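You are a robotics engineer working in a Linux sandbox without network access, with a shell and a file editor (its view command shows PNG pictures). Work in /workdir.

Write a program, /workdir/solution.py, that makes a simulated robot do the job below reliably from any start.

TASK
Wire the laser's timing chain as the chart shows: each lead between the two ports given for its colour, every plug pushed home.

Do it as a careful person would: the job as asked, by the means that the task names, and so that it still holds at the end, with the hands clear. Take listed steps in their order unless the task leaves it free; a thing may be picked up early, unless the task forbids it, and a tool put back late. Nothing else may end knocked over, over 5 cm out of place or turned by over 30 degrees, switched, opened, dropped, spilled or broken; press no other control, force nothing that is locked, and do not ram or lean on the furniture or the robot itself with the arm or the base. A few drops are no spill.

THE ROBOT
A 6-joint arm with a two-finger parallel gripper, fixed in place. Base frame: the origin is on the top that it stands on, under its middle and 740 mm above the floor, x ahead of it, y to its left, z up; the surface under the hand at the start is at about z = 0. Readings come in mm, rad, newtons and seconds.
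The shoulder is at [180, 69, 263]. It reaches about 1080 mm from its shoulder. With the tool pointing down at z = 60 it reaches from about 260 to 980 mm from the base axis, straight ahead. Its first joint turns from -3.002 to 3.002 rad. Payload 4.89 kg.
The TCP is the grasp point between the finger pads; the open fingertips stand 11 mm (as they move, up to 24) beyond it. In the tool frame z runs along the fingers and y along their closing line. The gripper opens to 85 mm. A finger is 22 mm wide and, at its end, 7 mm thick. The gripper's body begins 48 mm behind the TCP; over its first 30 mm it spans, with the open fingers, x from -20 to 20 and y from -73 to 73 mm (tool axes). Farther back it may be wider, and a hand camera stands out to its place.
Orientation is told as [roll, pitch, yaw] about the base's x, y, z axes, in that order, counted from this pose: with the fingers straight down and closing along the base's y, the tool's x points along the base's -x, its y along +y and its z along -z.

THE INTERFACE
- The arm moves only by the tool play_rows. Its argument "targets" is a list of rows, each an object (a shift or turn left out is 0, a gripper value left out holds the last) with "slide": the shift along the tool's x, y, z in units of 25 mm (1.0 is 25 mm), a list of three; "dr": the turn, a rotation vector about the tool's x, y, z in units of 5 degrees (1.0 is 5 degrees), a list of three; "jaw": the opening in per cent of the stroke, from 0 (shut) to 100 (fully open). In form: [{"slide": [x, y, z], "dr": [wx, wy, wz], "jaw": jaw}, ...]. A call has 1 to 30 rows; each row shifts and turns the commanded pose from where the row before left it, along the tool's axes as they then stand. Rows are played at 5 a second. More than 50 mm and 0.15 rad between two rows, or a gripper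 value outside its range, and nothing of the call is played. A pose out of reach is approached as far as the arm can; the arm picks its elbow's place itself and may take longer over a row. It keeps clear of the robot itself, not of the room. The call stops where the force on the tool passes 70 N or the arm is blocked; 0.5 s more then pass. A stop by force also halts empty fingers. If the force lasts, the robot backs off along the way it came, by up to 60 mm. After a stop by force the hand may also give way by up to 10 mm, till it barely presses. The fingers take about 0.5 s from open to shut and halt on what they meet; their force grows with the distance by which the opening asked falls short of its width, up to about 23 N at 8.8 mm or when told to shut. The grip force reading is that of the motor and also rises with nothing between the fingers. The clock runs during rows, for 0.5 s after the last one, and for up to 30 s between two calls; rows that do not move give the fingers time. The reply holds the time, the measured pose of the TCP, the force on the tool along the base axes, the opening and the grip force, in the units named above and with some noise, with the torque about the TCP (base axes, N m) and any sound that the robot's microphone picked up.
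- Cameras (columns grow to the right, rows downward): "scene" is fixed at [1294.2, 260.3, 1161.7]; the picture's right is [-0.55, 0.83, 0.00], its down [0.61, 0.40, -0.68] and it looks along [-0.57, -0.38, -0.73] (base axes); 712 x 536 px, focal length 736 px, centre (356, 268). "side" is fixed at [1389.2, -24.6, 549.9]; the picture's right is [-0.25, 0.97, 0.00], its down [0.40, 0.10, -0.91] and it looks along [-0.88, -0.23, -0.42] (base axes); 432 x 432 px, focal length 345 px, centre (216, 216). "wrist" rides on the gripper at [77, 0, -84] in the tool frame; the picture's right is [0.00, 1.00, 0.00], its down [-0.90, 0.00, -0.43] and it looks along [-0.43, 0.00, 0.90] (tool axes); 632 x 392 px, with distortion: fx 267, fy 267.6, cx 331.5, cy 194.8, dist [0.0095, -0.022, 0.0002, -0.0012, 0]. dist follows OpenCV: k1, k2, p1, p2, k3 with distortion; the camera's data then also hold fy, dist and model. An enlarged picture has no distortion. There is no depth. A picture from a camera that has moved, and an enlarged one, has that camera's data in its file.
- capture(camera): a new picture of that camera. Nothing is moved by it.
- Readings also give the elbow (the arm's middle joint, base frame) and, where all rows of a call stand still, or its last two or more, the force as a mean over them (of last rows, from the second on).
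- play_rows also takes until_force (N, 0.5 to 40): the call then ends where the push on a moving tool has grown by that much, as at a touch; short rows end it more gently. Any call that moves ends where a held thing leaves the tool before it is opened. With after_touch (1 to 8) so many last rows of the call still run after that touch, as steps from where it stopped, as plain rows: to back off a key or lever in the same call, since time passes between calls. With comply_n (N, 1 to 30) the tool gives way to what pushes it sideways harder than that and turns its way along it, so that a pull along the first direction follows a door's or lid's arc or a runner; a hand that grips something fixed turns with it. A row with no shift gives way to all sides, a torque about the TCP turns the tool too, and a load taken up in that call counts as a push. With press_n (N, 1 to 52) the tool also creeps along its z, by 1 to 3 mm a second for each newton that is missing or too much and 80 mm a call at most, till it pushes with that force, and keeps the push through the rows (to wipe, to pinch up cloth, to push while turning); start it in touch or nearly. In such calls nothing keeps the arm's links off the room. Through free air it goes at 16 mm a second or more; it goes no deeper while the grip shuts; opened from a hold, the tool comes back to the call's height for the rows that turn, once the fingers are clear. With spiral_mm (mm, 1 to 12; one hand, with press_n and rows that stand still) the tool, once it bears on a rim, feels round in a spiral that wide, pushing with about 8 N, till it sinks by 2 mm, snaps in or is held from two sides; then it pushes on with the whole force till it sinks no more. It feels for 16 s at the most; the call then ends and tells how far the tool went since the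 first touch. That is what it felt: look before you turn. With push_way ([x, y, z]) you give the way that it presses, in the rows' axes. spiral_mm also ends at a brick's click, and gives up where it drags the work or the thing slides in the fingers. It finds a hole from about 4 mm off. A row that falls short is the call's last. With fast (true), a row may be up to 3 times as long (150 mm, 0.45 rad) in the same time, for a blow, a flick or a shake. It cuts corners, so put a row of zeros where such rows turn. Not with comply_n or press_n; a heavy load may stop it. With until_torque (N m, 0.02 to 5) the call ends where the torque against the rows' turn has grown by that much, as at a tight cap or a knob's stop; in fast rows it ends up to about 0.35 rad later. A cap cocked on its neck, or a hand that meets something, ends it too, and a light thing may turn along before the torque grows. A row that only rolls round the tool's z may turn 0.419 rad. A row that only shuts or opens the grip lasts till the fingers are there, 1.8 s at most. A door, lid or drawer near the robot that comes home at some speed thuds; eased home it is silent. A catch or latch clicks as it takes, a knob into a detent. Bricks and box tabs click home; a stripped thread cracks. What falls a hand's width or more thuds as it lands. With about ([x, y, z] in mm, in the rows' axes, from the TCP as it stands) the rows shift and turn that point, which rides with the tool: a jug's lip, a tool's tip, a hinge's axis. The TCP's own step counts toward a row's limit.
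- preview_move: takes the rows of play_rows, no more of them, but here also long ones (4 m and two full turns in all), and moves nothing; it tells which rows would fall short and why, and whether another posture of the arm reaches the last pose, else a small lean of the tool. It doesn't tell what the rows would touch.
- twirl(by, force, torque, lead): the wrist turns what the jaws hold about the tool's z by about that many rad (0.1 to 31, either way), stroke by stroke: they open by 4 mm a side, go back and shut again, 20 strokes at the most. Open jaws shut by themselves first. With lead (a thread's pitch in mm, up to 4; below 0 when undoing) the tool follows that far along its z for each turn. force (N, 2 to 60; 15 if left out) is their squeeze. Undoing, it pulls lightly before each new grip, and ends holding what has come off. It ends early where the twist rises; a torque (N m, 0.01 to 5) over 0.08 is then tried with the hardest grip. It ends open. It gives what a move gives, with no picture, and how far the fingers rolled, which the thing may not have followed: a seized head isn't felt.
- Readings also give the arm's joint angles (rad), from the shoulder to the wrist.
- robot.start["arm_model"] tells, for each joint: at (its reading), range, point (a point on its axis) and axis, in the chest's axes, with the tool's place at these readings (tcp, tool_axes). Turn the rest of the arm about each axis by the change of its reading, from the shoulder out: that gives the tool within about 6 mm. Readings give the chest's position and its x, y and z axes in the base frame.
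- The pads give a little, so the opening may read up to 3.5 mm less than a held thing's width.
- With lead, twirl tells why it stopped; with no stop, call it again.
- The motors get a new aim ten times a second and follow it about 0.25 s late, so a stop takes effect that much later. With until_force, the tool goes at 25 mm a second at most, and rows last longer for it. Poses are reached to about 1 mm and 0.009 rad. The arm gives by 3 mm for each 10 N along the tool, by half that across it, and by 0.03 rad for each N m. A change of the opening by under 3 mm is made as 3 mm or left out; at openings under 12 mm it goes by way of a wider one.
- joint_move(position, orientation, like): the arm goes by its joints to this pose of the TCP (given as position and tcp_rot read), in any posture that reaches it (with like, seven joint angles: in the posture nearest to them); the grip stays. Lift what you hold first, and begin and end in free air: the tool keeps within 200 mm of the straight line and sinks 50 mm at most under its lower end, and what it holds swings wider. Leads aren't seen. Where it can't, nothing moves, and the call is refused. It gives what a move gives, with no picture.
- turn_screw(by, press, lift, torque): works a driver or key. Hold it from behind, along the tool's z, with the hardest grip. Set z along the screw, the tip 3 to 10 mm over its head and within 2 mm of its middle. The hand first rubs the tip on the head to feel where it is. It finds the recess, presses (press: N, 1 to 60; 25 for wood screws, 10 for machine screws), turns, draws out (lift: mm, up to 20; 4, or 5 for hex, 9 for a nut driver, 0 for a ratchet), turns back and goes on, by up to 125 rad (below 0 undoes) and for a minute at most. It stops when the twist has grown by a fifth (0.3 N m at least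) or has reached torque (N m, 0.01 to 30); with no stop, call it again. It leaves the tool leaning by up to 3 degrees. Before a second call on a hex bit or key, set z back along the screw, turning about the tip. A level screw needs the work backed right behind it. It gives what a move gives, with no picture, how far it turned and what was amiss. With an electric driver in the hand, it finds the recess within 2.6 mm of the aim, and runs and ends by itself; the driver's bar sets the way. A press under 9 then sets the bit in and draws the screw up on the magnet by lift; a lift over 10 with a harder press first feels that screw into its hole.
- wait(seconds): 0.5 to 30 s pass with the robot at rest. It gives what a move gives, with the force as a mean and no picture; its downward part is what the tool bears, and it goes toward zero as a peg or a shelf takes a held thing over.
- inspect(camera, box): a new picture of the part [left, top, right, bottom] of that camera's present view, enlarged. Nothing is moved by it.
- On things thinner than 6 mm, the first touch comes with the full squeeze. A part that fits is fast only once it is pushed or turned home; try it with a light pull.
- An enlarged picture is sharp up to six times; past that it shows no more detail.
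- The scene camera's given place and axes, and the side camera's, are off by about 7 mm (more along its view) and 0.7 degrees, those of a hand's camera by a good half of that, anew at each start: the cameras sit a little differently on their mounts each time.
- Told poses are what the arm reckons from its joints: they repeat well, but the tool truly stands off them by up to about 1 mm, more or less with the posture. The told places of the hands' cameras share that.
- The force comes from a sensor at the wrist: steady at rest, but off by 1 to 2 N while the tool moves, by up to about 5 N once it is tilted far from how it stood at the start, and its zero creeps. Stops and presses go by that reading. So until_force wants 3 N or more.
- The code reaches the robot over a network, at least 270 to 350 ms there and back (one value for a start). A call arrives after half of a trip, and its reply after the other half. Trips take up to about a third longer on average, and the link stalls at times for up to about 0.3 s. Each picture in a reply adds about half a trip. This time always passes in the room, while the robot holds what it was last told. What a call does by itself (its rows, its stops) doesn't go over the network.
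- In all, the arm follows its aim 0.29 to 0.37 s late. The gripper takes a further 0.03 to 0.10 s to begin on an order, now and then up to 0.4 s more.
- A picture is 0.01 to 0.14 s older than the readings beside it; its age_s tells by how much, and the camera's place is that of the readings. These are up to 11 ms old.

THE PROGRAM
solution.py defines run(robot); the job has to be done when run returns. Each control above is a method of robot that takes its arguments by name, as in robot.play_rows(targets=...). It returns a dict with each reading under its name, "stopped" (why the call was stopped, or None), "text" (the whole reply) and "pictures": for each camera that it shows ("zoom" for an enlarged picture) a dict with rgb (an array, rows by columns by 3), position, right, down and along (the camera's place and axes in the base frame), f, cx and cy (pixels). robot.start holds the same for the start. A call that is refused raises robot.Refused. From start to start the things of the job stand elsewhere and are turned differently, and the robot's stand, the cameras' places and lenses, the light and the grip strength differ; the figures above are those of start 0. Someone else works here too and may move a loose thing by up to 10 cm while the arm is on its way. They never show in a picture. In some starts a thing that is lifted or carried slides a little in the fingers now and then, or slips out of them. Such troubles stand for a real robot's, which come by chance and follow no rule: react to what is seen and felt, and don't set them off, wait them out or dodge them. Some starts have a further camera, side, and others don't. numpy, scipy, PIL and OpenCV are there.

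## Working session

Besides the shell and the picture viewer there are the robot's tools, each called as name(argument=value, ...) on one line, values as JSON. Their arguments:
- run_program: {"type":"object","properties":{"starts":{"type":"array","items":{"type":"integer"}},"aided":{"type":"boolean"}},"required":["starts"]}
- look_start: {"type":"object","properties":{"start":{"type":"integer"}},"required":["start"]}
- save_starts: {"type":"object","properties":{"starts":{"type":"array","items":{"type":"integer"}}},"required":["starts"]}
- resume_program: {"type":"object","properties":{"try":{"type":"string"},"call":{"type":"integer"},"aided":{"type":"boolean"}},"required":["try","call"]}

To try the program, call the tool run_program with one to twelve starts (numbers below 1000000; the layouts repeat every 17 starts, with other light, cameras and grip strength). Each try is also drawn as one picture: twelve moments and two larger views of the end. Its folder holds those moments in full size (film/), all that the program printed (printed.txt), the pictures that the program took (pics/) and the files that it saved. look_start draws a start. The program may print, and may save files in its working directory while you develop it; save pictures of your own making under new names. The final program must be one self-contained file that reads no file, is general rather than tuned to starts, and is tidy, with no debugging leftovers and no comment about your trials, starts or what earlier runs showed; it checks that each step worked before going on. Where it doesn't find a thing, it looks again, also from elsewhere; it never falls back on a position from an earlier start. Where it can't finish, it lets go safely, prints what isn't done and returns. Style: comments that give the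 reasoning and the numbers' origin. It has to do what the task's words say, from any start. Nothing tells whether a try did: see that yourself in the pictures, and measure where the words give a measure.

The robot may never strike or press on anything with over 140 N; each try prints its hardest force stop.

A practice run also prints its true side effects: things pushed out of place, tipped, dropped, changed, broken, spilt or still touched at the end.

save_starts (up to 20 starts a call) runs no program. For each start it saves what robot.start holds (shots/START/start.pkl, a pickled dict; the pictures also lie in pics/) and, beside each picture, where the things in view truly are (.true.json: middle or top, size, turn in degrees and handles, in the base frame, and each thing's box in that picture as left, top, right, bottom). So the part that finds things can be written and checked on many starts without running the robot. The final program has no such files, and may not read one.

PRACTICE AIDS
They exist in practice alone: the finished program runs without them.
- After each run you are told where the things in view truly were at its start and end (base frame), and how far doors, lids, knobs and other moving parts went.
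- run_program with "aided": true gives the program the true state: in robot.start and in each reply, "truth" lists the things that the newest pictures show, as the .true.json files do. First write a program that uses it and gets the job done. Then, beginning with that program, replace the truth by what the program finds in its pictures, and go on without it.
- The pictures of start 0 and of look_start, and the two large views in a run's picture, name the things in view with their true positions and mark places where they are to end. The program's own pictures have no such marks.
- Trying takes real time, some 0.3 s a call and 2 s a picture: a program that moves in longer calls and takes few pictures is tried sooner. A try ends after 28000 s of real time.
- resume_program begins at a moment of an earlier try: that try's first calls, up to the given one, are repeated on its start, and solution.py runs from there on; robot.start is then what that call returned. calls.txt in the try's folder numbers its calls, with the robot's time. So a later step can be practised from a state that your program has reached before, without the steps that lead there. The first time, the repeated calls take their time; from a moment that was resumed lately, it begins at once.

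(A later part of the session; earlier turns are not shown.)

```bash
cd /workdir/dev; cat parts/70_job.py
```

```text
# ------------------------------------------------------------------------------------------------ the job

OPEN = 24.0  # the opening for taking a plug: 5 mm of play a side, and little room needed beside it
OPEN_HAND = hand_points(OPEN)
CORNER = np.array([FINGER_HALF_WIDTH, 0.0, FINGER_END])  # the fingers' lowest edge while the hand leans back
DEEP = PLUG_RADIUS - 1.0                       # that edge goes so far below a plug's axis: to 1 mm over the bench,
SHALLOW = PLUG_RADIUS - 2 * CABLE_RADIUS - 0.1  # or just over the cables that lie on it
SNAG = 6.0  # a seated plug comes out at 8.5 N, so no lead is pulled harder than this
MOST_TRIES = 10  # failures allowed for each lead
COLOURS = {port: colour for colour, ports in CHART.items() for port in ports}
# Places (u, n) before the row to look down on when a plug is missing, the likeliest first, and how steeply.
LOOKOUTS = [(-130, 130, 85), (70, 130, 85), (70, 300, 85), (-130, 300, 85), (-60, 40, 60), (200, 50, 60), (-280, 50, 65),
            (270, 200, 85), (-330, 130, 85), (-30, 450, 85), (220, 400, 85), (-200, 160, 65), (20, 200, 65)]


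class Mishap(Exception):
    """A step didn't work, but may when it is tried afresh."""


@dataclass(frozen=True)
class Hold:
    """A way to hold a plug: the hand leans back by `tilt`; its lowest edge is `back` behind the tip, `sink` under it."""
    tilt: float
    back: float
    sink: float

    @property
    def cost(self):
        """How far it is from the firmest hold, which has 17 mm of the barrel between the pads."""
        return abs(self.tilt - 20) / 7 + abs(self.back - 38) / 5 + 2 * (self.sink < DEEP)

    def plug(self, colour):
        """The plug so held, in the tool frame."""
        axis = np.array([-math.cos(deg(self.tilt)), 0.0, math.sin(deg(self.tilt))])
        return Plug(colour, CORNER + self.sink * np.cross([0, -1, 0], axis) + self.back * axis, axis)


HOLDS = sorted([Hold(tilt, back, DEEP) for tilt in (20, 16, 12) for back in (38, 44, 50)]
               + [Hold(tilt, back, DEEP) for tilt in (27, 35) for back in (32, 38)]
               + [Hold(12, back, SHALLOW) for back in (39, 44)], key=lambda hold: hold.cost)


def posing(held, tip, heading, pitch=0.0, roll=0.0):
    """The hand's pose that puts a held plug's tip there, pointing that way."""
    return Pose(tip, heading, math.asin(held.axis[2]) + pitch, roll).putting(held.tip, tip)


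def swung(pose, centre, angle):
    """The pose turned about the vertical through this centre."""
    return replace(pose, place=centre + Rotation.from_rotvec(angle * UP).apply(pose.place - centre),
                   heading=pose.heading + angle)


class Job:
    def __init__(self, arm, bench):
        self.arm, self.bench = arm, bench
        self.cast = None    # the grey bench's chroma in the hand camera's pictures
        self.loose = []     # the plugs on the bench, as last seen
        self.views = []     # the pictures from above, the newest first
        self.recent = []    # those taken since a lead was last touched
        self.docks = {}     # (port, hold): the hand's pose with the plug home, or None if it can't get there
        self.waits = {}     # port: the ports that its plug would shut off
        self.failures = dict.fromkeys(CHART, 0)
        self.awkward = set()  # the leads whose last plug couldn't be taken as it lay

    # ---- finding plugs

    def look_down(self, spot, elevation=85):
        """Look at the bench round this spot from above, and bring the list of loose plugs up to date."""
        arm, inward = self.arm, self.bench.row.inward
        goals = [arm.viewpoint(spot * [1, 1, 0], inward - deg(aside), deg(elevation + steeper), distance, deg(16))
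                 for aside, steeper, distance in ((0, 0, 320), (30, 0, 320), (60, 0, 330), (0, 5, 350), (-30, -5, 350),
                                                  (90, -5, 350), (-90, -15, 380), (0, -20, 380), (60, -20, 380))]
        if not arm.travel(goals):
            return
        # This part of the picture is free of the fingers.
        view = View(arm.robot.inspect(camera="wrist", box=[150, 0, 512, 225])["pictures"]["zoom"], arm.camera_error)
        if self.cast is None:
            tints = chroma(view.rgb)
            self.cast = np.median(tints.real) + 1j * np.median(tints.imag)
        view.leads = mark_leads(view, self.cast)
        self.views.insert(0, view)
        self.recent.append(view)
        keep("down", self, view)
        found = [plug for plug in find_plugs(view, self.bench, self.cast, CHART)
                 if plug.score > 0.7 and not self.is_seated(plug)]
        unseen = [plug for plug in self.loose if not view.shows(view.project(plug.at([-5, 70])), 10).all()
                  and all(math.dist(plug.middle, other.middle) > 11 for other in found)]
        # A lead has two plugs: new findings count before old ones.
        plugs = found + sorted(unseen, key=lambda plug: plug.view not in self.recent)
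        self.loose = [plug for colour, ports in CHART.items()
                      for plug in [plug for plug in plugs if plug.colour == colour][:len(set(ports) - self.bench.filled)]]

    def is_seated(self, plug):
        """Whether this finding is one of the plugs in the ports, mistaken for one that lies on the bench."""
        place = plug.view.at_height(plug.view.project(plug.middle), PORT_HEIGHT)
        return any(math.dist(place, self.seated(port).middle) < 15
                   and (COLOURS[port] == plug.colour or plug.colour == "white") for port in self.bench.filled)

    def seated(self, port):
        normal = self.bench.panel(port).axes[1]
        return Plug(COLOURS[port], self.bench.port(port) - normal * PIN_END, -normal)

    def crowding(self, corner, direction):
        """How much of the leads lies where the fingers would come down either side of this place, from 0 to 1."""
        along, across, z = grid(np.arange(-4, 17, 2.0), [-19, -16, -13, -10.5, 10.5, 13, 16, 19], [PLUG_RADIUS]).T
        points = corner * [1, 1, 0] + np.outer(along, direction) + np.outer(across, np.cross(UP, direction)) + np.outer(z, UP)
        for view in self.views:
            if view.shows(pixels := view.project(points)).all():
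                return sample(view.leads, pixels).mean()
        return 0.05

    def is_free(self, plug, hold):
        """Whether the other leads leave the fingers room to take the plug so."""
        if hold.sink == DEEP:
            return self.crowding(plug.at(hold.back), plug.axis) < 0.03
        # Cables on the bench pass under a shallow hold, but other plugs and a cable across the barrel don't.
        span = np.arange(hold.back - 22, hold.back + 5, 2.0)
        fingers = np.concatenate([plug.at(span) + across * np.cross(UP, plug.axis) for across in (-15, 15)])
        for other in self.loose:
            if other is not plug and np.linalg.norm(fingers[:, None] - other.at(np.arange(12, 45, 4.0)), axis=2).min() < 11:
                return False
        tints = chroma(sample(blur(plug.view.rgb, 1.0), plug.view.project(plug.at(span[span > COLLAR_END + 2]))))
        return np.abs(tints - np.median(tints.real) - 1j * np.median(tints.imag)).max() < 0.4

    # ---- planning

    def at_port(self, port, held, roll, gap, offset=(0.0, 0.0, 0.0)):
        """The pose with the held plug's tip so far before the port, and shifted by (u, n, z)."""
        panel = self.bench.panel(port)
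        return posing(held, self.bench.port(port) + np.add(offset, [0, gap, 0]) @ panel.axes, panel.inward, roll=roll)

    def way_to(self, port, held, via=()):
        """A way that ends with the held plug just before this port, from where it can be pushed home; or None."""
        arm = self.arm
        # Where the robot's own base leaves little room, the hand rolls aside and comes in along the panel.
        rolls = (0, -10, -20, -30, -40, -50, -60, 10, 20)
        entries = ((0, 16, (0, 50, 25)), (1.5, 8, (90, 15, 25)), (4, 3, (90, 10, 15)))  # (cost, gap, coming from)
        for roll, (_, gap, offset) in sorted(itertools.product(rolls, entries), key=lambda o: abs(o[0]) / 10 + o[1][0]):
            home, before, entry = (self.at_port(port, held, deg(roll), *where)
                                   for where in ((-PIN_END,), (gap,), (gap, offset)))
            if all(arm.clearance(pose, OPEN_HAND) >= 3 for pose in (home, entry, entry.toward(before, 0.5))):
                way = arm.route(entry, via, then=[before, home])
                if way:
                    return way + [before]
        return None

    def dock(self, port, hold):
        if (port, hold) not in self.docks:
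            held = hold.plug(COLOURS[port])
            way = self.way_to(port, held)
            self.docks[port, hold] = way and self.at_port(port, held, way[-1].roll, -PIN_END)
        return self.docks[port, hold]

    def plan_order(self):
        """Find the ports that the hand can get at, and those that it needs their neighbours' room for."""
        homes = {port: next(filter(None, (self.dock(port, hold) for hold in HOLDS)), None) for port in COLOURS}
        self.waits = {port: set() for port, home in homes.items() if home}
        for port, other in itertools.permutations(self.waits, 2):
            plug = self.seated(other).at(np.arange(PIN_END, BOOT_END + 30, 5))
            if np.linalg.norm(homes[port].to_base(OPEN_HAND)[:, None] - plug, axis=2).min() < PLUG_RADIUS + 6 \
                    or (homes[port].roll and self.bench.owner[port] == self.bench.owner[other] and homes[other].roll > homes[port].roll):
                if other not in self.waits[port]:
                    self.waits[other].add(port)
        note("rolls", {port: home and round(math.degrees(home.roll)) for port, home in homes.items() if not home or home.roll},
             {port: waits for port, waits in self.waits.items() if waits})

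    def wanted(self, port):
        return port in self.waits and port not in self.bench.filled and self.failures[COLOURS[port]] < MOST_TRIES

    def open_ports(self, colour):
        """The ports to fill now. A lead isn't begun while its other end would have to lie about and get buried."""
        ports = list(filter(self.wanted, CHART[colour]))
        return [] if any(self.wanted(other) for port in ports for other in self.waits[port]) else ports

    def grasps(self, plug, hold):
        """The poses in which the open hand can take this plug so, the best first."""
        arm, held = self.arm, hold.plug(plug.colour)
        straight = posing(held, plug.tip + UP * max(PLUG_RADIUS - plug.middle[2], 0), plug.heading, plug.pitch)
        # The shutting fingers turn a plug by a few degrees; that helps at the last joint's end and beside a panel.
        for yaw in (0, 7, -7, 14, -14):
            pose = swung(straight, plug.at(hold.back - 7), deg(yaw))
            if abs(arm.twist(pose)) < arm.twist_limit - deg(1) \
                    and all(arm.clearance(pose.moved(UP * up), OPEN_HAND) >= 4 for up in (0, 20, 40, 65)):
                yield pose

    def holds(self, plug, port):
        """The holds in which this plug can be taken where it lies, as far as known, and brought to this port."""
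        return (hold for hold in HOLDS if self.docks.get((port, hold), True)
                and self.is_free(plug, hold) and any(self.grasps(plug, hold)))

    def choose(self):
        """The plug to take next and its port, or None if no wanted plug is known."""
        options = []
        for plug in self.loose:
            mates = [other for other in self.loose if other.colour == plug.colour and other is not plug]
            for port in self.open_ports(plug.colour):
                hold, place = next(self.holds(plug, port), None), self.bench.port(port)
                # Plugs near the panels come first, as wired leads would cover them; a begun lead is finished.
                cost = self.bench.distance(plug.tip) + 0.2 * math.dist(plug.tip, place) + (15 * hold.cost if hold else 300) \
                    - 600 * any(other in self.bench.filled for other in CHART[plug.colour]) \
                    + 80 * self.failures[plug.colour]
                for mate in mates:
                    # A lead is a springy hairpin. Unless the move opens it, it drives the other plug under this one.
                    side = np.cross(UP, plug.axis + mate.axis + 1e-3)
                    opening = (place - mate.tip) @ unit(side) * np.sign((plug.middle - mate.middle) @ side)
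                    cost += 1.5 * np.clip(90 - opening, 0, 200) * (math.dist(plug.tip, mate.tip) < 130)
                options.append((cost, plug, port))
        return min(options, key=lambda option: option[0])[1:] if options else None

    # ---- taking plugs

    def measure(self, plug, hold):
        """Look at a loose plug from near by and from two sides, ending above it; returns its exact place."""
        arm = self.arm
        above = [pose.moved(UP * 65) for pose in itertools.islice(self.grasps(plug, hold), 3)]
        views = []
        for shifts in ((50, -50, 30, -30), (0,)):
            if arm.travel([pose.moved(pose.axes[:, 1] * shift) for pose in above for shift in shifts],
                          least_clearance=4, jaw=OPEN):
                views.append(arm.look([around(plug.at(5), 14), around(plug.at(50), 14)]))
        if not views:
            return None
        # The plug may be propped up on cables, or have been found the wrong way round.
        pixel = plug.view.project(plug.middle)
        best = None
        for height, way in ((0, 1), (0, -1), (5, 1), (10, 1), (16, 1)):
            middle = plug.view.at_height(pixel, PLUG_RADIUS + height)
            guess = replace(plug, tip=middle + way * (plug.tip - plug.middle), axis=way * plug.axis)
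            fitted = fit_plug(guess, views, self.cast, np.array([4, 3, 1.0 + height / 4, deg(6), deg(3 + height)]))
            if best is None or fitted.score.sum() > best.score.sum():
                best = fitted
            if best.score[:4].min() > 0.7:
                break
        note("  measured", best.middle.round(1), round(math.degrees(best.pitch), 1), len(views), best.score)
        if best.score[:4].mean() < 0.55:
            self.loose.remove(plug)
            raise Mishap("the plug is not where it was seen")
        return best

    def take(self, pose, least, most):
        """Come down on a thing and shut the fingers on it, which has to be that thick; False if it is out of reach."""
        arm = self.arm
        way = arm.route(pose.moved(UP * 45), then=[pose], margin=4)
        if not way:
            return False
        arm.move(way, jaw=OPEN)
        self.recent = []
        arm.move([pose], until_force=6)
        if math.dist(arm.now.place, pose.place) > 4.5:
            raise Mishap("the fingers came down on something")
        arm.grip(0)
        if not least < arm.width < most:
            raise Mishap(f"the fingers shut to {arm.width} mm")
        return True

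    def pick(self, plug, port):
        """Take a loose plug for this port; False if the hand can't get at it."""
< truncated lines 259-265 >
...    if self.take(pose, 11.0, 14.5):
                # The pads centre the plug and line it up; the rest of its place in the hand stays as it lay.
                lying = exact.in_tool(arm.now)
                axis = unit(lying.axis * [1, 0, 1])
                arm.held = Plug(plug.colour, lying.at(31.0) * [1, 0, 1] + 31.0 * axis, axis)
                self.awkward.remove(plug.colour)
                return True
        return False

    def lay_out(self, plug, port):
        """Take a plug that the hand can't get at by its cable, and lay it down in the open."""
        arm, trace = self.arm, trace_cable(plug, self.cast)
        options = []
        for index, (place, direction) in enumerate(trace[1:], 1):
            crowding = self.crowding(place - 6 * direction, direction)
            for flip, tilt in itertools.product((0, math.pi), (0, 15)):
                pose = Pose(place, math.atan2(direction[1], direction[0]) + flip, deg(tilt))
                pose = pose.putting(CORNER, place * [1, 1, 0] + UP * 0.7 - 8 * level(pose.heading))
                if abs(arm.twist(pose)) < arm.twist_limit - deg(5) \
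                        and all(arm.clearance(pose.moved(UP * up), OPEN_HAND) >= 6 for up in (0, 20, 45)):
                    options.append((index + 150 * crowding + tilt / 10 + flip / 2, index, arm.unwound(pose)))
        for _, index, pose in sorted(options, key=lambda option: option[0])[:10]:
            # The hairpin's bend is about 280 mm behind a tip.
            bend = trace[-1][0] - trace[-1][1] * (280 - BOOT_END - 10 * len(trace))
            way = self.way_out(plug, port, pose, trace[index][1], bend)
            if way and self.take(pose, 1.0, 6.5):
                note("  laying", pose.place.round(), "to", way[-1].place.round(), round(math.degrees(wrap(way[-1].heading - pose.heading))), arm.width)
                done = arm.feel_along(way, SNAG)
                self.loose = [plug.in_tool(pose).in_base(arm.now) if other is plug else other for other in self.loose]
                self.awkward.discard(plug.colour)
                if not done:
                    raise Mishap("the lead is caught")
                return self.let_go()
        raise Mishap("neither the plug nor its cable can be reached")

    def way_out(self, plug, port, pose, direction, bend):
        """The way for a hand that holds the plug's cable in this pose, to where the plug will lie free; or None.

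        A leg that is only drawn back springs forward again. Swung aside about the bend, it stays.
        """
        arm, held, options = self.arm, HOLDS[0].plug(plug.colour), []
        fixed = [self.bench.port(other) for other in CHART[plug.colour] if other in self.bench.filled]
        for angle, shorter in grid([-100, -75, -55, -40, -25, 25, 40, 55, 75, 100], [0, 40]):
            goal = swung(pose.moved(-shorter * direction), bend, deg(angle))
            laid = plug.in_tool(pose).in_base(goal)
            u, n, _ = self.bench.row.to_local(laid.tip)
            grasp = posing(held, laid.tip, laid.heading)
            room = min(self.bench.distance(laid.tip), 2 * arm.clearance(grasp, OPEN_HAND) + 60, 140)
            # The leads lay within these bounds to begin with, so the bench reaches that far; they are 550 mm long.
            if -400 < u < 400 and n < 420 and room > 70 and all(math.dist(laid.tip, place) < 420 for place in fixed):
                crowding = np.mean([self.crowding(laid.at(38.0) + shift, laid.axis) for shift in grid([-12, 0, 12], [-12, 0, 12], [0])])
                opening = min([math.dist(laid.tip, place) for place in fixed] + [200])
                options.append((abs(abs(angle) - 50) / 25 + shorter / 40 - room / 25 - opening / 50 + 15 * crowding
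                                + math.dist(laid.tip, self.bench.port(port)) / 300, angle, goal, grasp))
        for _, angle, goal, grasp in sorted(options, key=lambda option: option[0])[:6]:
            # Draw the plug out from under what lies on it, then lift it over the other leads.
            drawn = pose.moved(-60 * direction + 5 * UP)
            way = [drawn, drawn.moved(55 * UP), swung(drawn, bend, deg(angle) / 2).moved(60 * UP), goal.moved(55 * UP), goal.moved(2 * UP)]
            if all(arm.clearance(a.toward(b, share), OPEN_HAND) >= 4 for a, b in zip([pose] + way, way) for share in (0.5, 1)) \
                    and np.ptp([arm.unwound(step).heading - step.heading for step in [pose] + way]) < 1 \
                    and arm.route(pose.moved(UP * 45), then=[pose] + way + [grasp], margin=4):
                return way
        return None

    def let_go(self):
        """Open the fingers and draw them off."""
        arm = self.arm
        arm.grip(OPEN)
        arm.held = None
        now = arm.now
        back, off = -level(now.heading), now.moved(-25 * now.axes[:, 2])
        ways = [[off, off.moved(shift)] for shift in (40 * UP + 10 * back, 40 * UP, 15 * UP + 60 * self.bench.row.axes[0])]
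        ways += [[now.moved(65 * UP)], [now.moved(-22 * now.axes[:, 2] - 5 * back)]]
        least = min(arm.clearance(now, OPEN_HAND) - 1, 3)
        for way in ways:
            if all(arm.clearance(pose, OPEN_HAND) >= least for pose in way) and arm.reaches(way):
                arm.move(way, step=15)
                return

    def put_down(self):
        """Lower whatever the fingers hold onto the bench, away from the panels, and let go."""
        arm = self.arm
        if arm.width > 1 and arm.width < OPEN - 3:
            now = arm.now
            clear = max(110 - self.bench.row.to_local(now.place)[1], 0) * self.bench.row.axes[1]
            for shift in (clear, clear + 100 * self.bench.row.axes[0], 0 * clear):
                over = replace(now, roll=0.0).moved(shift)
                down = over.moved(UP * (5 - over.to_base(CORNER)[2]))
                if over.place[2] > down.place[2] + 10 and arm.clearance(down, OPEN_HAND) > 4 and arm.reaches([over, down]):
                    arm.feel_along([over, down], SNAG)
                    break
        self.let_go()

    # ---- plugging in

    def carry(self, port, lift):
        """Bring the held plug to just before its port."""
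        arm = self.arm
        way = self.way_to(port, arm.held, via=[arm.now.moved(lift)])
        if not way:
            raise Mishap("the port can't be reached with the plug held so")
        if not arm.feel_along(way, SNAG):
            raise Mishap("the lead is caught")

    def see_held(self):
        """Bring the held plug's place in the hand up to date; returns the picture."""
        arm = self.arm
        if arm.width < 11:
            raise Mishap("the plug slipped out of the fingers")
        view = arm.look(around(arm.now.to_base([-16, 0, 27]), 26))
        keep("before", self, view)
        seen = fit_held(arm.held, view, self.cast)
        note("  held", ((seen.tip - arm.held.tip) @ np.array([arm.held.axis, [0, 1, 0], np.cross([0, -1, 0], arm.held.axis)]).T).round(1),
             round(math.degrees(math.asin(seen.axis[2]) - math.asin(arm.held.axis[2])), 1), round(seen.score, 2), arm.width, arm.reading["gripper_force"])
        if seen.score < 0.36:
            raise Mishap("the plug has slid out of line in the fingers")
        arm.held = seen
        return view

    def port_offset(self, view, port):
        """How far (u, n, z) this picture shows the port from its surveyed place, going by its neighbours too."""
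        bench, panel, offsets = self.bench, self.bench.panel(port), []
        for other in INSTRUMENTS[bench.owner[port]][3].keys() - bench.filled:
            place = bench.port(other)
            pixel = bench.see_port(view, other, 4) if view.shows(view.project(place), 25) else None
            if pixel is not None:
                ray = view.ray(pixel)
                offsets.append((view.place - ray * panel.to_local(view.place)[1] / (ray @ panel.axes[1]) - place) @ panel.axes.T)
        note("  ports", np.round(offsets, 1).tolist())
        return np.median(offsets + [np.zeros(3)] * (len(offsets) % 2 == 0), axis=0)

    def push(self, port):
        """Push the held plug on, step by step. Returns whether it went home, and the tip's n at the first touch.

        In its port a plug gives by 3 mm while the force grows to 11 N, snaps in at 15 N, and is home 7.6 mm after the
        first touch. Beside the port it doesn't give.
        """
        arm, panel = self.arm, self.bench.panel(port)
        arm.rest()
        zero, step = arm.force, 1.7
        depths, forces = [panel.to_local(arm.now.to_base(arm.held.tip))[1]], [0.0]
        home, touch = False, None
        while depths[-1] > -PIN_END - 5 and forces[-1] < 24 and len(depths) < 24:
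            # Two rows that stand still make the force a mean.
            arm.reading = arm.robot.play_rows(targets=[{"slide": (-panel.axes[1] @ arm.now.axes * step / 25).tolist()}, {}, {}])
            depths.append(panel.to_local(arm.now.to_base(arm.held.tip))[1])
            forces.append((arm.force - zero) @ panel.axes[1])
            if touch is None and forces[-1] > 3.5:
                touch = depths[-1] if forces[-1] - forces[-2] > 4 else np.interp(3.5, forces[-2:], depths[-2:])
            if touch is not None:
                home = touch - depths[-1] > 5.8 and forces[-1] > 14 and depths[-2] - depths[-1] < 0.8
                if home or (forces[-1] > 12 and touch - depths[-1] < 1.2):
                    break
        note("  push", home, " ".join(f"{d:.1f}/{f:.0f}" for d, f in zip(depths, forces)), ((arm.force - zero) @ panel.axes.T).round())
        # The arm gives by 0.3 mm for each newton: take that back.
        arm.move([arm.now.moved(panel.axes[1] * 0.27 * max(forces[-1], 0))])
        return home, touch

    def plug_in(self, port):
        """Carry the held plug to its port and push it home."""
        arm, panel = self.arm, self.bench.panel(port)
        self.carry(port, 55 * UP)
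        planned = arm.held
        view = self.see_held()
        if math.dist(planned.tip, arm.held.tip) > 3.5 or planned.axis @ arm.held.axis < math.cos(deg(5)):
            self.carry(port, 3 * panel.axes[1])
            view = self.see_held()
        roll, offset = arm.now.roll, self.port_offset(view, port)
        # The port's mouth draws the pin in from 2 mm off.
        for aside, up in ((0, 0), (0, 0), (0, 2.2), (0, -2.2), (2.2, 0), (-2.2, 0)):
            arm.move([self.at_port(port, arm.held, roll, 3, offset + [aside, 0, up])], until_force=SNAG)
            home, touch = self.push(port)
            if home:
                return
            arm.move([arm.now.moved(panel.axes[1] * max(4 - panel.to_local(arm.now.to_base(arm.held.tip))[1], 4))])
            view = self.see_held()
            if touch is not None:
                # The touch tells how far along the line of sight the plug is, which a picture tells least well.
                sight = unit(arm.held.tip - view.pose.to_tool(view.place)) * [1, 0, 1]
                arm.held = replace(arm.held, tip=arm.held.tip + sight * np.clip(touch / (sight @ arm.held.axis), -4, 4))
        raise Mishap("the plug doesn't go into the port")

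    def sits(self, port):
        """Whether the hand camera, from where it is, sees the plug home in this port."""
        guess = self.seated(port)
        view = self.arm.look([around(guess.at(5), 14), around(guess.at(50), 14)])
        keep("seated", self, view, guess)
        plug = fit_plug(guess, [view], self.cast, np.array([4, 1, 0.4, deg(2), deg(1)]))
        offset = (plug.tip - guess.tip) @ self.bench.panel(port).axes.T
        note("  sits", port, offset.round(1), plug.score)
        return abs(offset[1]) < 2.5 and plug.score[:4].mean() > 0.5

    def confirm(self, port, from_here=False):
        """Whether the plug is home; cables may hide it, so it is looked at from several sides."""
        if from_here and self.sits(port):
            return True
        arm, middle, inward = self.arm, self.seated(port).middle, self.bench.panel(port).inward
        for aside, elevation in ((0, 62), (-35, 55), (-65, 50), (25, 60)):
            if arm.travel([arm.viewpoint(middle, inward + deg(aside), deg(elevation), distance, deg(8))
                           for distance in (200, 250, 300)], least_clearance=10) and self.sits(port):
                return True
        return False

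    def connect(self, plug, port):
        if plug.colour in self.awkward or not self.pick(plug, port):
            self.failures[plug.colour] += 0.5
            return self.lay_out(plug, port)
        self.loose.remove(plug)
        self.plug_in(port)
        self.let_go()
        self.bench.filled.add(port)
        if not self.confirm(port, from_here=True):
            self.bench.filled.remove(port)
            raise Mishap("the plug doesn't stay in its port")

    def wire(self):
        """Fill the ports that can be filled."""
        row = self.bench.row
        unsearched = list(LOOKOUTS)
        while any(map(self.open_ports, CHART)):
            choice = self.choose()
            begun = [colour for colour in CHART if len(self.open_ports(colour)) == 1]
            missing = not choice or any(all(plug.colour != colour for plug in self.loose) for colour in begun)
            if missing and unsearched:
                u, n, elevation = unsearched.pop(0)
                self.look_down(row.to_base([u, n, 0]), elevation)
                continue
            if not choice:
                return
            plug, port = choice
            if plug.view not in self.recent:
                self.look_down(plug.at(60.0))
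                self.loose = [other for other in self.loose if other is not plug]
                continue
            note("==", plug.colour, port, row.to_local(plug.middle)[:2].round(), round(math.degrees(wrap(plug.heading - row.inward))), round(plug.score, 2))
            try:
                self.connect(plug, port)
            except Mishap as mishap:
                print(f"{plug.colour} lead to {port}: {mishap}")
                self.failures[plug.colour] += 1
                self.recent = []
                self.put_down()
            unsearched = list(LOOKOUTS)

    def run(self):
        self.arm.grip(OPEN)
        for u, n, elevation in LOOKOUTS[:4]:
            self.look_down(self.bench.row.to_base([u, n, 0]), elevation)
        self.plan_order()
        for _ in range(3):
            self.wire()
            # Work on one lead may have pulled another's plug out.
            lost = {port for port in COLOURS if port in self.bench.filled and not self.confirm(port)}
            self.bench.filled -= lost
            if not lost:
                return


def run(robot):
    arm = Arm(robot)
    try:
        job = Job(arm, survey(arm))
        job.run()
    except Unfinished as reason:
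        print(f"Not done: {reason}.")
        return
    missing = [port for port in COLOURS if port not in job.bench.filled]
    print(f"Not done: no plug in {', '.join(missing)}." if missing else "All twelve plugs are home.")
```

```bash
cd /workdir/dev; sed -n 255,270p parts/70_job.py; cat parts/40_arm.py
```

```text
        return True

    def pick(self, plug, port):
        """Take a loose plug for this port; False if the hand can't get at it."""
        arm = self.arm
        hold = next((hold for hold in self.holds(plug, port) if self.dock(port, hold)), None)
        exact = hold and self.measure(plug, hold)
        note("  hold", hold)
        self.awkward.add(plug.colour)
        for pose in self.grasps(exact, hold) if exact else ():
            if self.take(pose, 11.0, 14.5):
                # The pads centre the plug and line it up; the rest of its place in the hand stays as it lay.
                lying = exact.in_tool(arm.now)
                axis = unit(lying.axis * [1, 0, 1])
                arm.held = Plug(plug.colour, lying.at(31.0) * [1, 0, 1] + 31.0 * axis, axis)
                self.awkward.remove(plug.colour)
# ------------------------------------------------------------------------------------------------ the arm

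TOOL_DOWN = np.diag([-1.0, 1.0, -1.0])


@dataclass(frozen=True)
class Pose:
    """A pose of the TCP. The camera is at the hand's back, and `heading` is the level way to its front.

    `tilt` swings the fingers forward from straight down; `roll` then turns the hand about the heading.
    """
    place: np.ndarray
    heading: float
    tilt: float = 0.0
    roll: float = 0.0

    @staticmethod
    def of(place, axes):
        heading, roll, pitch = Rotation.from_matrix(axes @ TOOL_DOWN).as_euler("ZXY")
        return Pose(np.array(place, float), heading, -pitch, roll)

    @property
    def axes(self):
        """The tool's axes as columns."""
        return Rotation.from_euler("ZXY", [self.heading, self.roll, -self.tilt]).as_matrix() @ TOOL_DOWN

    def to_base(self, tool_points):
        return self.place + np.asarray(tool_points) @ self.axes.T

    def to_tool(self, points):
        return (np.asarray(points) - self.place) @ self.axes

    def moved(self, shift):
        return replace(self, place=self.place + shift)

    def putting(self, tool_point, at):
        """The same attitude, placed so that this point of the tool comes to lie there."""
        return replace(self, place=at - self.axes @ tool_point)

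    def apart(self, other):
        """A distance between poses, in which a turn counts by how far it takes the camera."""
        return math.dist(self.place, other.place) + 100 * abs(self.heading - other.heading)

    def toward(self, other, share):
        return Pose(*(a + (b - a) * share for a, b in zip(vars(self).values(), vars(other).values())))


def box_points(xs, ys, zs):
    """Points about 6 mm apart on the surface of a box."""
    points = grid(*(np.linspace(a, b, 2 + int(abs(b - a) / 6)) for a, b in (xs, ys, zs)))
    return points[((points == points.min(0)) | (points == points.max(0))).any(1)]


def hand_points(opening):
    """The hand's outline in the tool frame, for openings up to 40 mm, measured on pictures from its sides."""
    y = opening / 2
    finger = np.concatenate([
        box_points((-11, 11), (y, y + 6.5), (-13, FINGER_END)),  # pad
        box_points((-7, 7), (y + 6.5, y + 13), (-13, 17)),       # its back
        box_points((-15, 15), (y, y + 18), (-38, -13)),          # lower knuckle
        box_points((-20, 20), (0, y + 14), (-88, -38)),          # inner link
        box_points((-14, 14), (y + 18, y + 35), (-45, -19)),     # outer link, in two steps
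        box_points((-14, 14), (y + 18, 62 + y / 3), (-80, -42)),
    ])
    angle, z = grid(np.linspace(0, math.tau, 32), np.linspace(-200, -100, 11)).T
    return np.concatenate([finger, finger * [1, -1, 1],
                           np.column_stack([40 * np.cos(angle), 40 * np.sin(angle), z]),  # body
                           box_points((-53.5, -32), (-18, 18), (-123, -83)),              # box at the front
                           box_points((64, 98), (-15, 15), (-118, -82))])                 # camera


class Arm:
    """Moves the arm by poses, and takes the hand camera's pictures."""

    def __init__(self, robot):
        self.robot = robot
        self.reading = robot.start
        model = robot.start["arm_model"]
        points, axes = np.array(model["point"]), np.array(model["axis"])
        wrist = points[5] + axes[5] * ((points[6] - points[5]) @ axes[5])  # where the last two axes cross
        self.pivot = points[0] * [1, 1, 0]
        self.tool_length = math.dist(wrist, model["tcp"])
        self.side_offset = (wrist - points[0]) @ axes[1]
        self.twist_limit = model["range"][6][1] - deg(2)
        self.wide = View(robot.start["pictures"]["wrist"])
        self.camera_place = self.now.to_tool(self.wide.told_place)
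        self.camera_axes = self.wide.told_axes @ self.now.axes
        self.camera_error = np.zeros(6)
        self.bench = None
        self.held = None  # the plug between the fingers, in the tool frame

    @property
    def now(self):
        axes = Rotation.from_euler("xyz", self.reading["tcp_rot"]).as_matrix() @ TOOL_DOWN
        return self.unwound(Pose.of(self.reading["position"], axes))

    @property
    def force(self):
        return np.array(self.reading.get("mean force", self.reading["ft_force"]), float)

    @property
    def width(self):
        return self.reading["grip_width"]

    def _wrist(self, pose):
        """For the elbow-up posture: the wrist's middle, the first joint's angle and the two axes before the last."""
        along = pose.axes[:, 2]
        middle = pose.place - along * self.tool_length
        x, y, _ = middle - self.pivot
        swing = math.atan2(y, x) - math.asin(min(self.side_offset / max(math.hypot(x, y), 1.0), 1.0))
        side = level(swing + math.pi / 2)
        return middle, swing, side, unit(np.cross(side, along))

    def twist(self, pose):
        """The last joint's angle in this pose."""
        _, _, _, inward = self._wrist(pose)
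        axes = pose.axes
        zero = np.cross(axes[:, 2], inward)
        return math.atan2(np.cross(zero, axes[:, 1]) @ axes[:, 2], zero @ axes[:, 1])

    def unwound(self, pose):
        """The pose with its heading counted so that going evenly between such poses keeps the last joint in range."""
        heading = self._wrist(pose)[1] - self.twist(pose)
        return replace(pose, heading=heading + wrap(pose.heading - heading))

    @property
    def outline(self):
        """Points of the hand and of what it holds, in the tool frame."""
        hand = hand_points(min(self.width, 40.0))
        return hand if self.held is None else np.concatenate([hand, self.held.at(np.array([0.0, BOOT_END]))])

    def clearance(self, pose, hand):
        """How far the hand (these points of it) and the wrist's housings stay from everything but loose leads."""
        middle, _, side, inward = self._wrist(pose)
        # The housings as balls of 55 mm radius: the middle one is 100 mm long, the next reaches 140 mm aside.
        balls = np.array([middle + inward * a - side * b for a, b in ((0, 0), (50, 0), (100, 0), (100, 70), (100, 140))])
        points = pose.to_base(hand)
        knuckles = points[hand[:, 2] < -13]  # only the pads may come near the bench top
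        return min(self.bench.distance(points).min(), knuckles[:, 2].min(),
                   self.bench.distance(balls).min() - 55, balls[:, 2].min() - 55)

    @staticmethod
    def _steps(start, way, step, turn):
        """The poses along the way, at most so far and so much turned from one another."""
        steps = []
        for a, b in zip([start] + way, way):
            angle = math.hypot(b.heading - a.heading, b.tilt - a.tilt) + abs(b.roll - a.roll)
            count = max(1, math.ceil(math.dist(a.place, b.place) / step), math.ceil(angle / turn))
            steps += [a.toward(b, (i + 1) / count) for i in range(count)]
        return steps

    @staticmethod
    def _rows(start, steps):
        return [{"slide": (a.to_tool(b.place) / 25).tolist(),
                 "dr": (Rotation.from_matrix(a.axes.T @ b.axes).as_rotvec() / deg(5)).tolist()}
                for a, b in zip([start] + steps, steps)]

    def shortfall(self, way):
        """How many of these poses lie at or before the last place where the arm would meet itself or a joint's end.

        None if it can follow the whole way.
        """
        start, way = self.now, [self.unwound(pose) for pose in way]
        if any(abs(self.twist(pose)) > self.twist_limit for pose in way):
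            return len(way)
        for coarse in (1, 1.5, 2.5, 5):  # a preview takes 30 rows at most
            legs = [self._steps(a, [b], 40 * coarse, 0.2 * coarse) for a, b in zip([start] + way, way)]
            if sum(map(len, legs)) <= 30:
                break
        try:
            short = self.robot.preview_move(targets=self._rows(start, sum(legs, []))).get("would fall short")
        except self.robot.Refused:
            return 0
        if not short:
            return None
        last = max(map(int, re.findall(r"\d+", short.split("(")[0])), default=0)  # as in "row 2, 3, 4 (why)"
        return int(np.searchsorted(np.cumsum([len(leg) for leg in legs]), last, side="right"))

    def reaches(self, way):
        return self.shortfall(way) is None

    def move(self, way, step=45.0, turn=0.14, jaw=None, **options):
        """Go through these poses, `step` mm a row; True if nothing stopped the arm."""
        start = self.now
        steps = self._steps(start, [self.unwound(pose) for pose in way], step, turn)
        while steps:
            part, steps = steps[:30], steps[30:]
            rows = self._rows(start, part)
            if jaw is not None:
                rows[0]["jaw"] = 100 * jaw / STROKE
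            self.reading = self.robot.play_rows(targets=rows, **options)
            if self.reading["stopped"] or "short" in self.reading["text"]:
                return False
            start = part[-1]
        return True

    def feel_along(self, way, limit):
        """Go through these poses unless something holds the hand back by `limit`; True if it got to the end."""
        steps = self._steps(self.now, [self.unwound(pose) for pose in way], 20.0, 0.14)
        while True:
            start = self.now
            if self.move(steps, until_force=limit):
                return True
            # The sensor's zero wanders as the hand tilts. Such a stop doesn't come again at once, a real one does.
            now = self.now
            if not self.reading["stopped"] or start.apart(now) < 12:
                return False
            nearest = int(np.argmin([now.apart(pose) for pose in steps]))
            steps = steps[min(nearest + 1, len(steps) - 1):]

    def grip(self, opening):
        self.reading = self.robot.play_rows(targets=[{"jaw": 100 * opening / STROKE}])

    def rest(self):
        """Stand still for a moment; the force then read is a mean."""
        self.reading = self.robot.wait(seconds=0.5)

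    def route(self, goal, via=(), then=(), margin=12.0):
        """A clear way by the poses `via` to the goal that the arm can follow, and go on from by `then`; or None."""
        goal, hand, via = self.unwound(goal), self.outline, [self.unwound(pose) for pose in via]
        if abs(self.twist(goal)) > self.twist_limit:
            return None
        start = via[-1] if via else self.now
        margin = min(margin, self.clearance(start, hand) - 1, self.clearance(goal, hand) - 1)
        # If the straight way won't do, go by the open middle of the bench, lower or higher.
        half = start.toward(goal, 0.5)
        u, n, z = self.bench.row.to_local(half.place)
        detours = [[self.unwound(replace(half, place=self.bench.row.to_base([max(u, least_u), max(n, least_n), z + up])))]
                   for least_u, least_n, up in ((-500, 130, 0), (-150, 130, 30), (-50, 200, 60), (50, 250, 150))]
        for way in [[]] + detours:
            way = way + [goal]
            if all(self.clearance(pose, hand) >= margin for pose in self._steps(start, way, 20.0, 0.15)):
                lacking = self.shortfall(via + way + list(then))
                if lacking is None:
                    return via + way
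                if lacking >= len(via + way):  # no other way to the goal would mend that
                    break
        return None

    def travel(self, goals, least_clearance=15.0, **how):
        """Go to the first of these poses that is clear and in reach; True if the arm got there."""
        hand = self.outline
        for goal in goals:
            way = self.route(goal) if self.clearance(goal, hand) >= least_clearance else None
            if way:
                return self.move(way, **how)
        return False

    def viewpoint(self, target, heading, elevation, distance, drop=0.0):
        """The pose that looks at the target along this heading, so steeply down and from so far.

        The target then lies by `drop` off the picture's middle, away from the fingers.
        """
        steepness = math.atan2(self.camera_axes[2, 2], -self.camera_axes[2, 0])
        sight = level(heading) * math.cos(elevation) - UP * math.sin(elevation)
        return Pose(target, heading, steepness - elevation + drop).putting(self.camera_place, target - sight * distance)

    def look(self, points=None):
        """A picture of the hand camera, enlarged to these points if any are given, with the TCP's pose as `pose`."""
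        box = None
        if points is not None:
            now = self.now
            self.wide.told_axes, self.wide.told_place = self.camera_axes @ now.axes.T, now.to_base(self.camera_place)
            self.wide.correct(self.camera_error)
            pixels, size = self.wide.project(np.reshape(points, (-1, 3))), np.array(self.wide.rgb.shape[1::-1])
            pixels = np.clip(pixels, 0, size)
            # Keep the picture's own proportions; enlarging more than six times shows nothing more.
            half = size * min(max((np.ptp(pixels, axis=0) / size).max(), 1 / 6), 1) / 2
            middle = np.clip((pixels.min(0) + pixels.max(0)) / 2, half, size - half)
            if half[0] < 0.4 * size[0]:
                box = [round(v) for v in (*(middle - half), *(middle + half))]
        if box:
            picture = self.robot.inspect(camera="wrist", box=box)["pictures"]["zoom"]
        else:
            picture = self.robot.capture(camera="wrist")["pictures"]["wrist"]
        view = View(picture, self.camera_error)
        axes = view.told_axes.T @ self.camera_axes
        view.pose = Pose.of(view.told_place - axes @ self.camera_place, axes)
        return view
```

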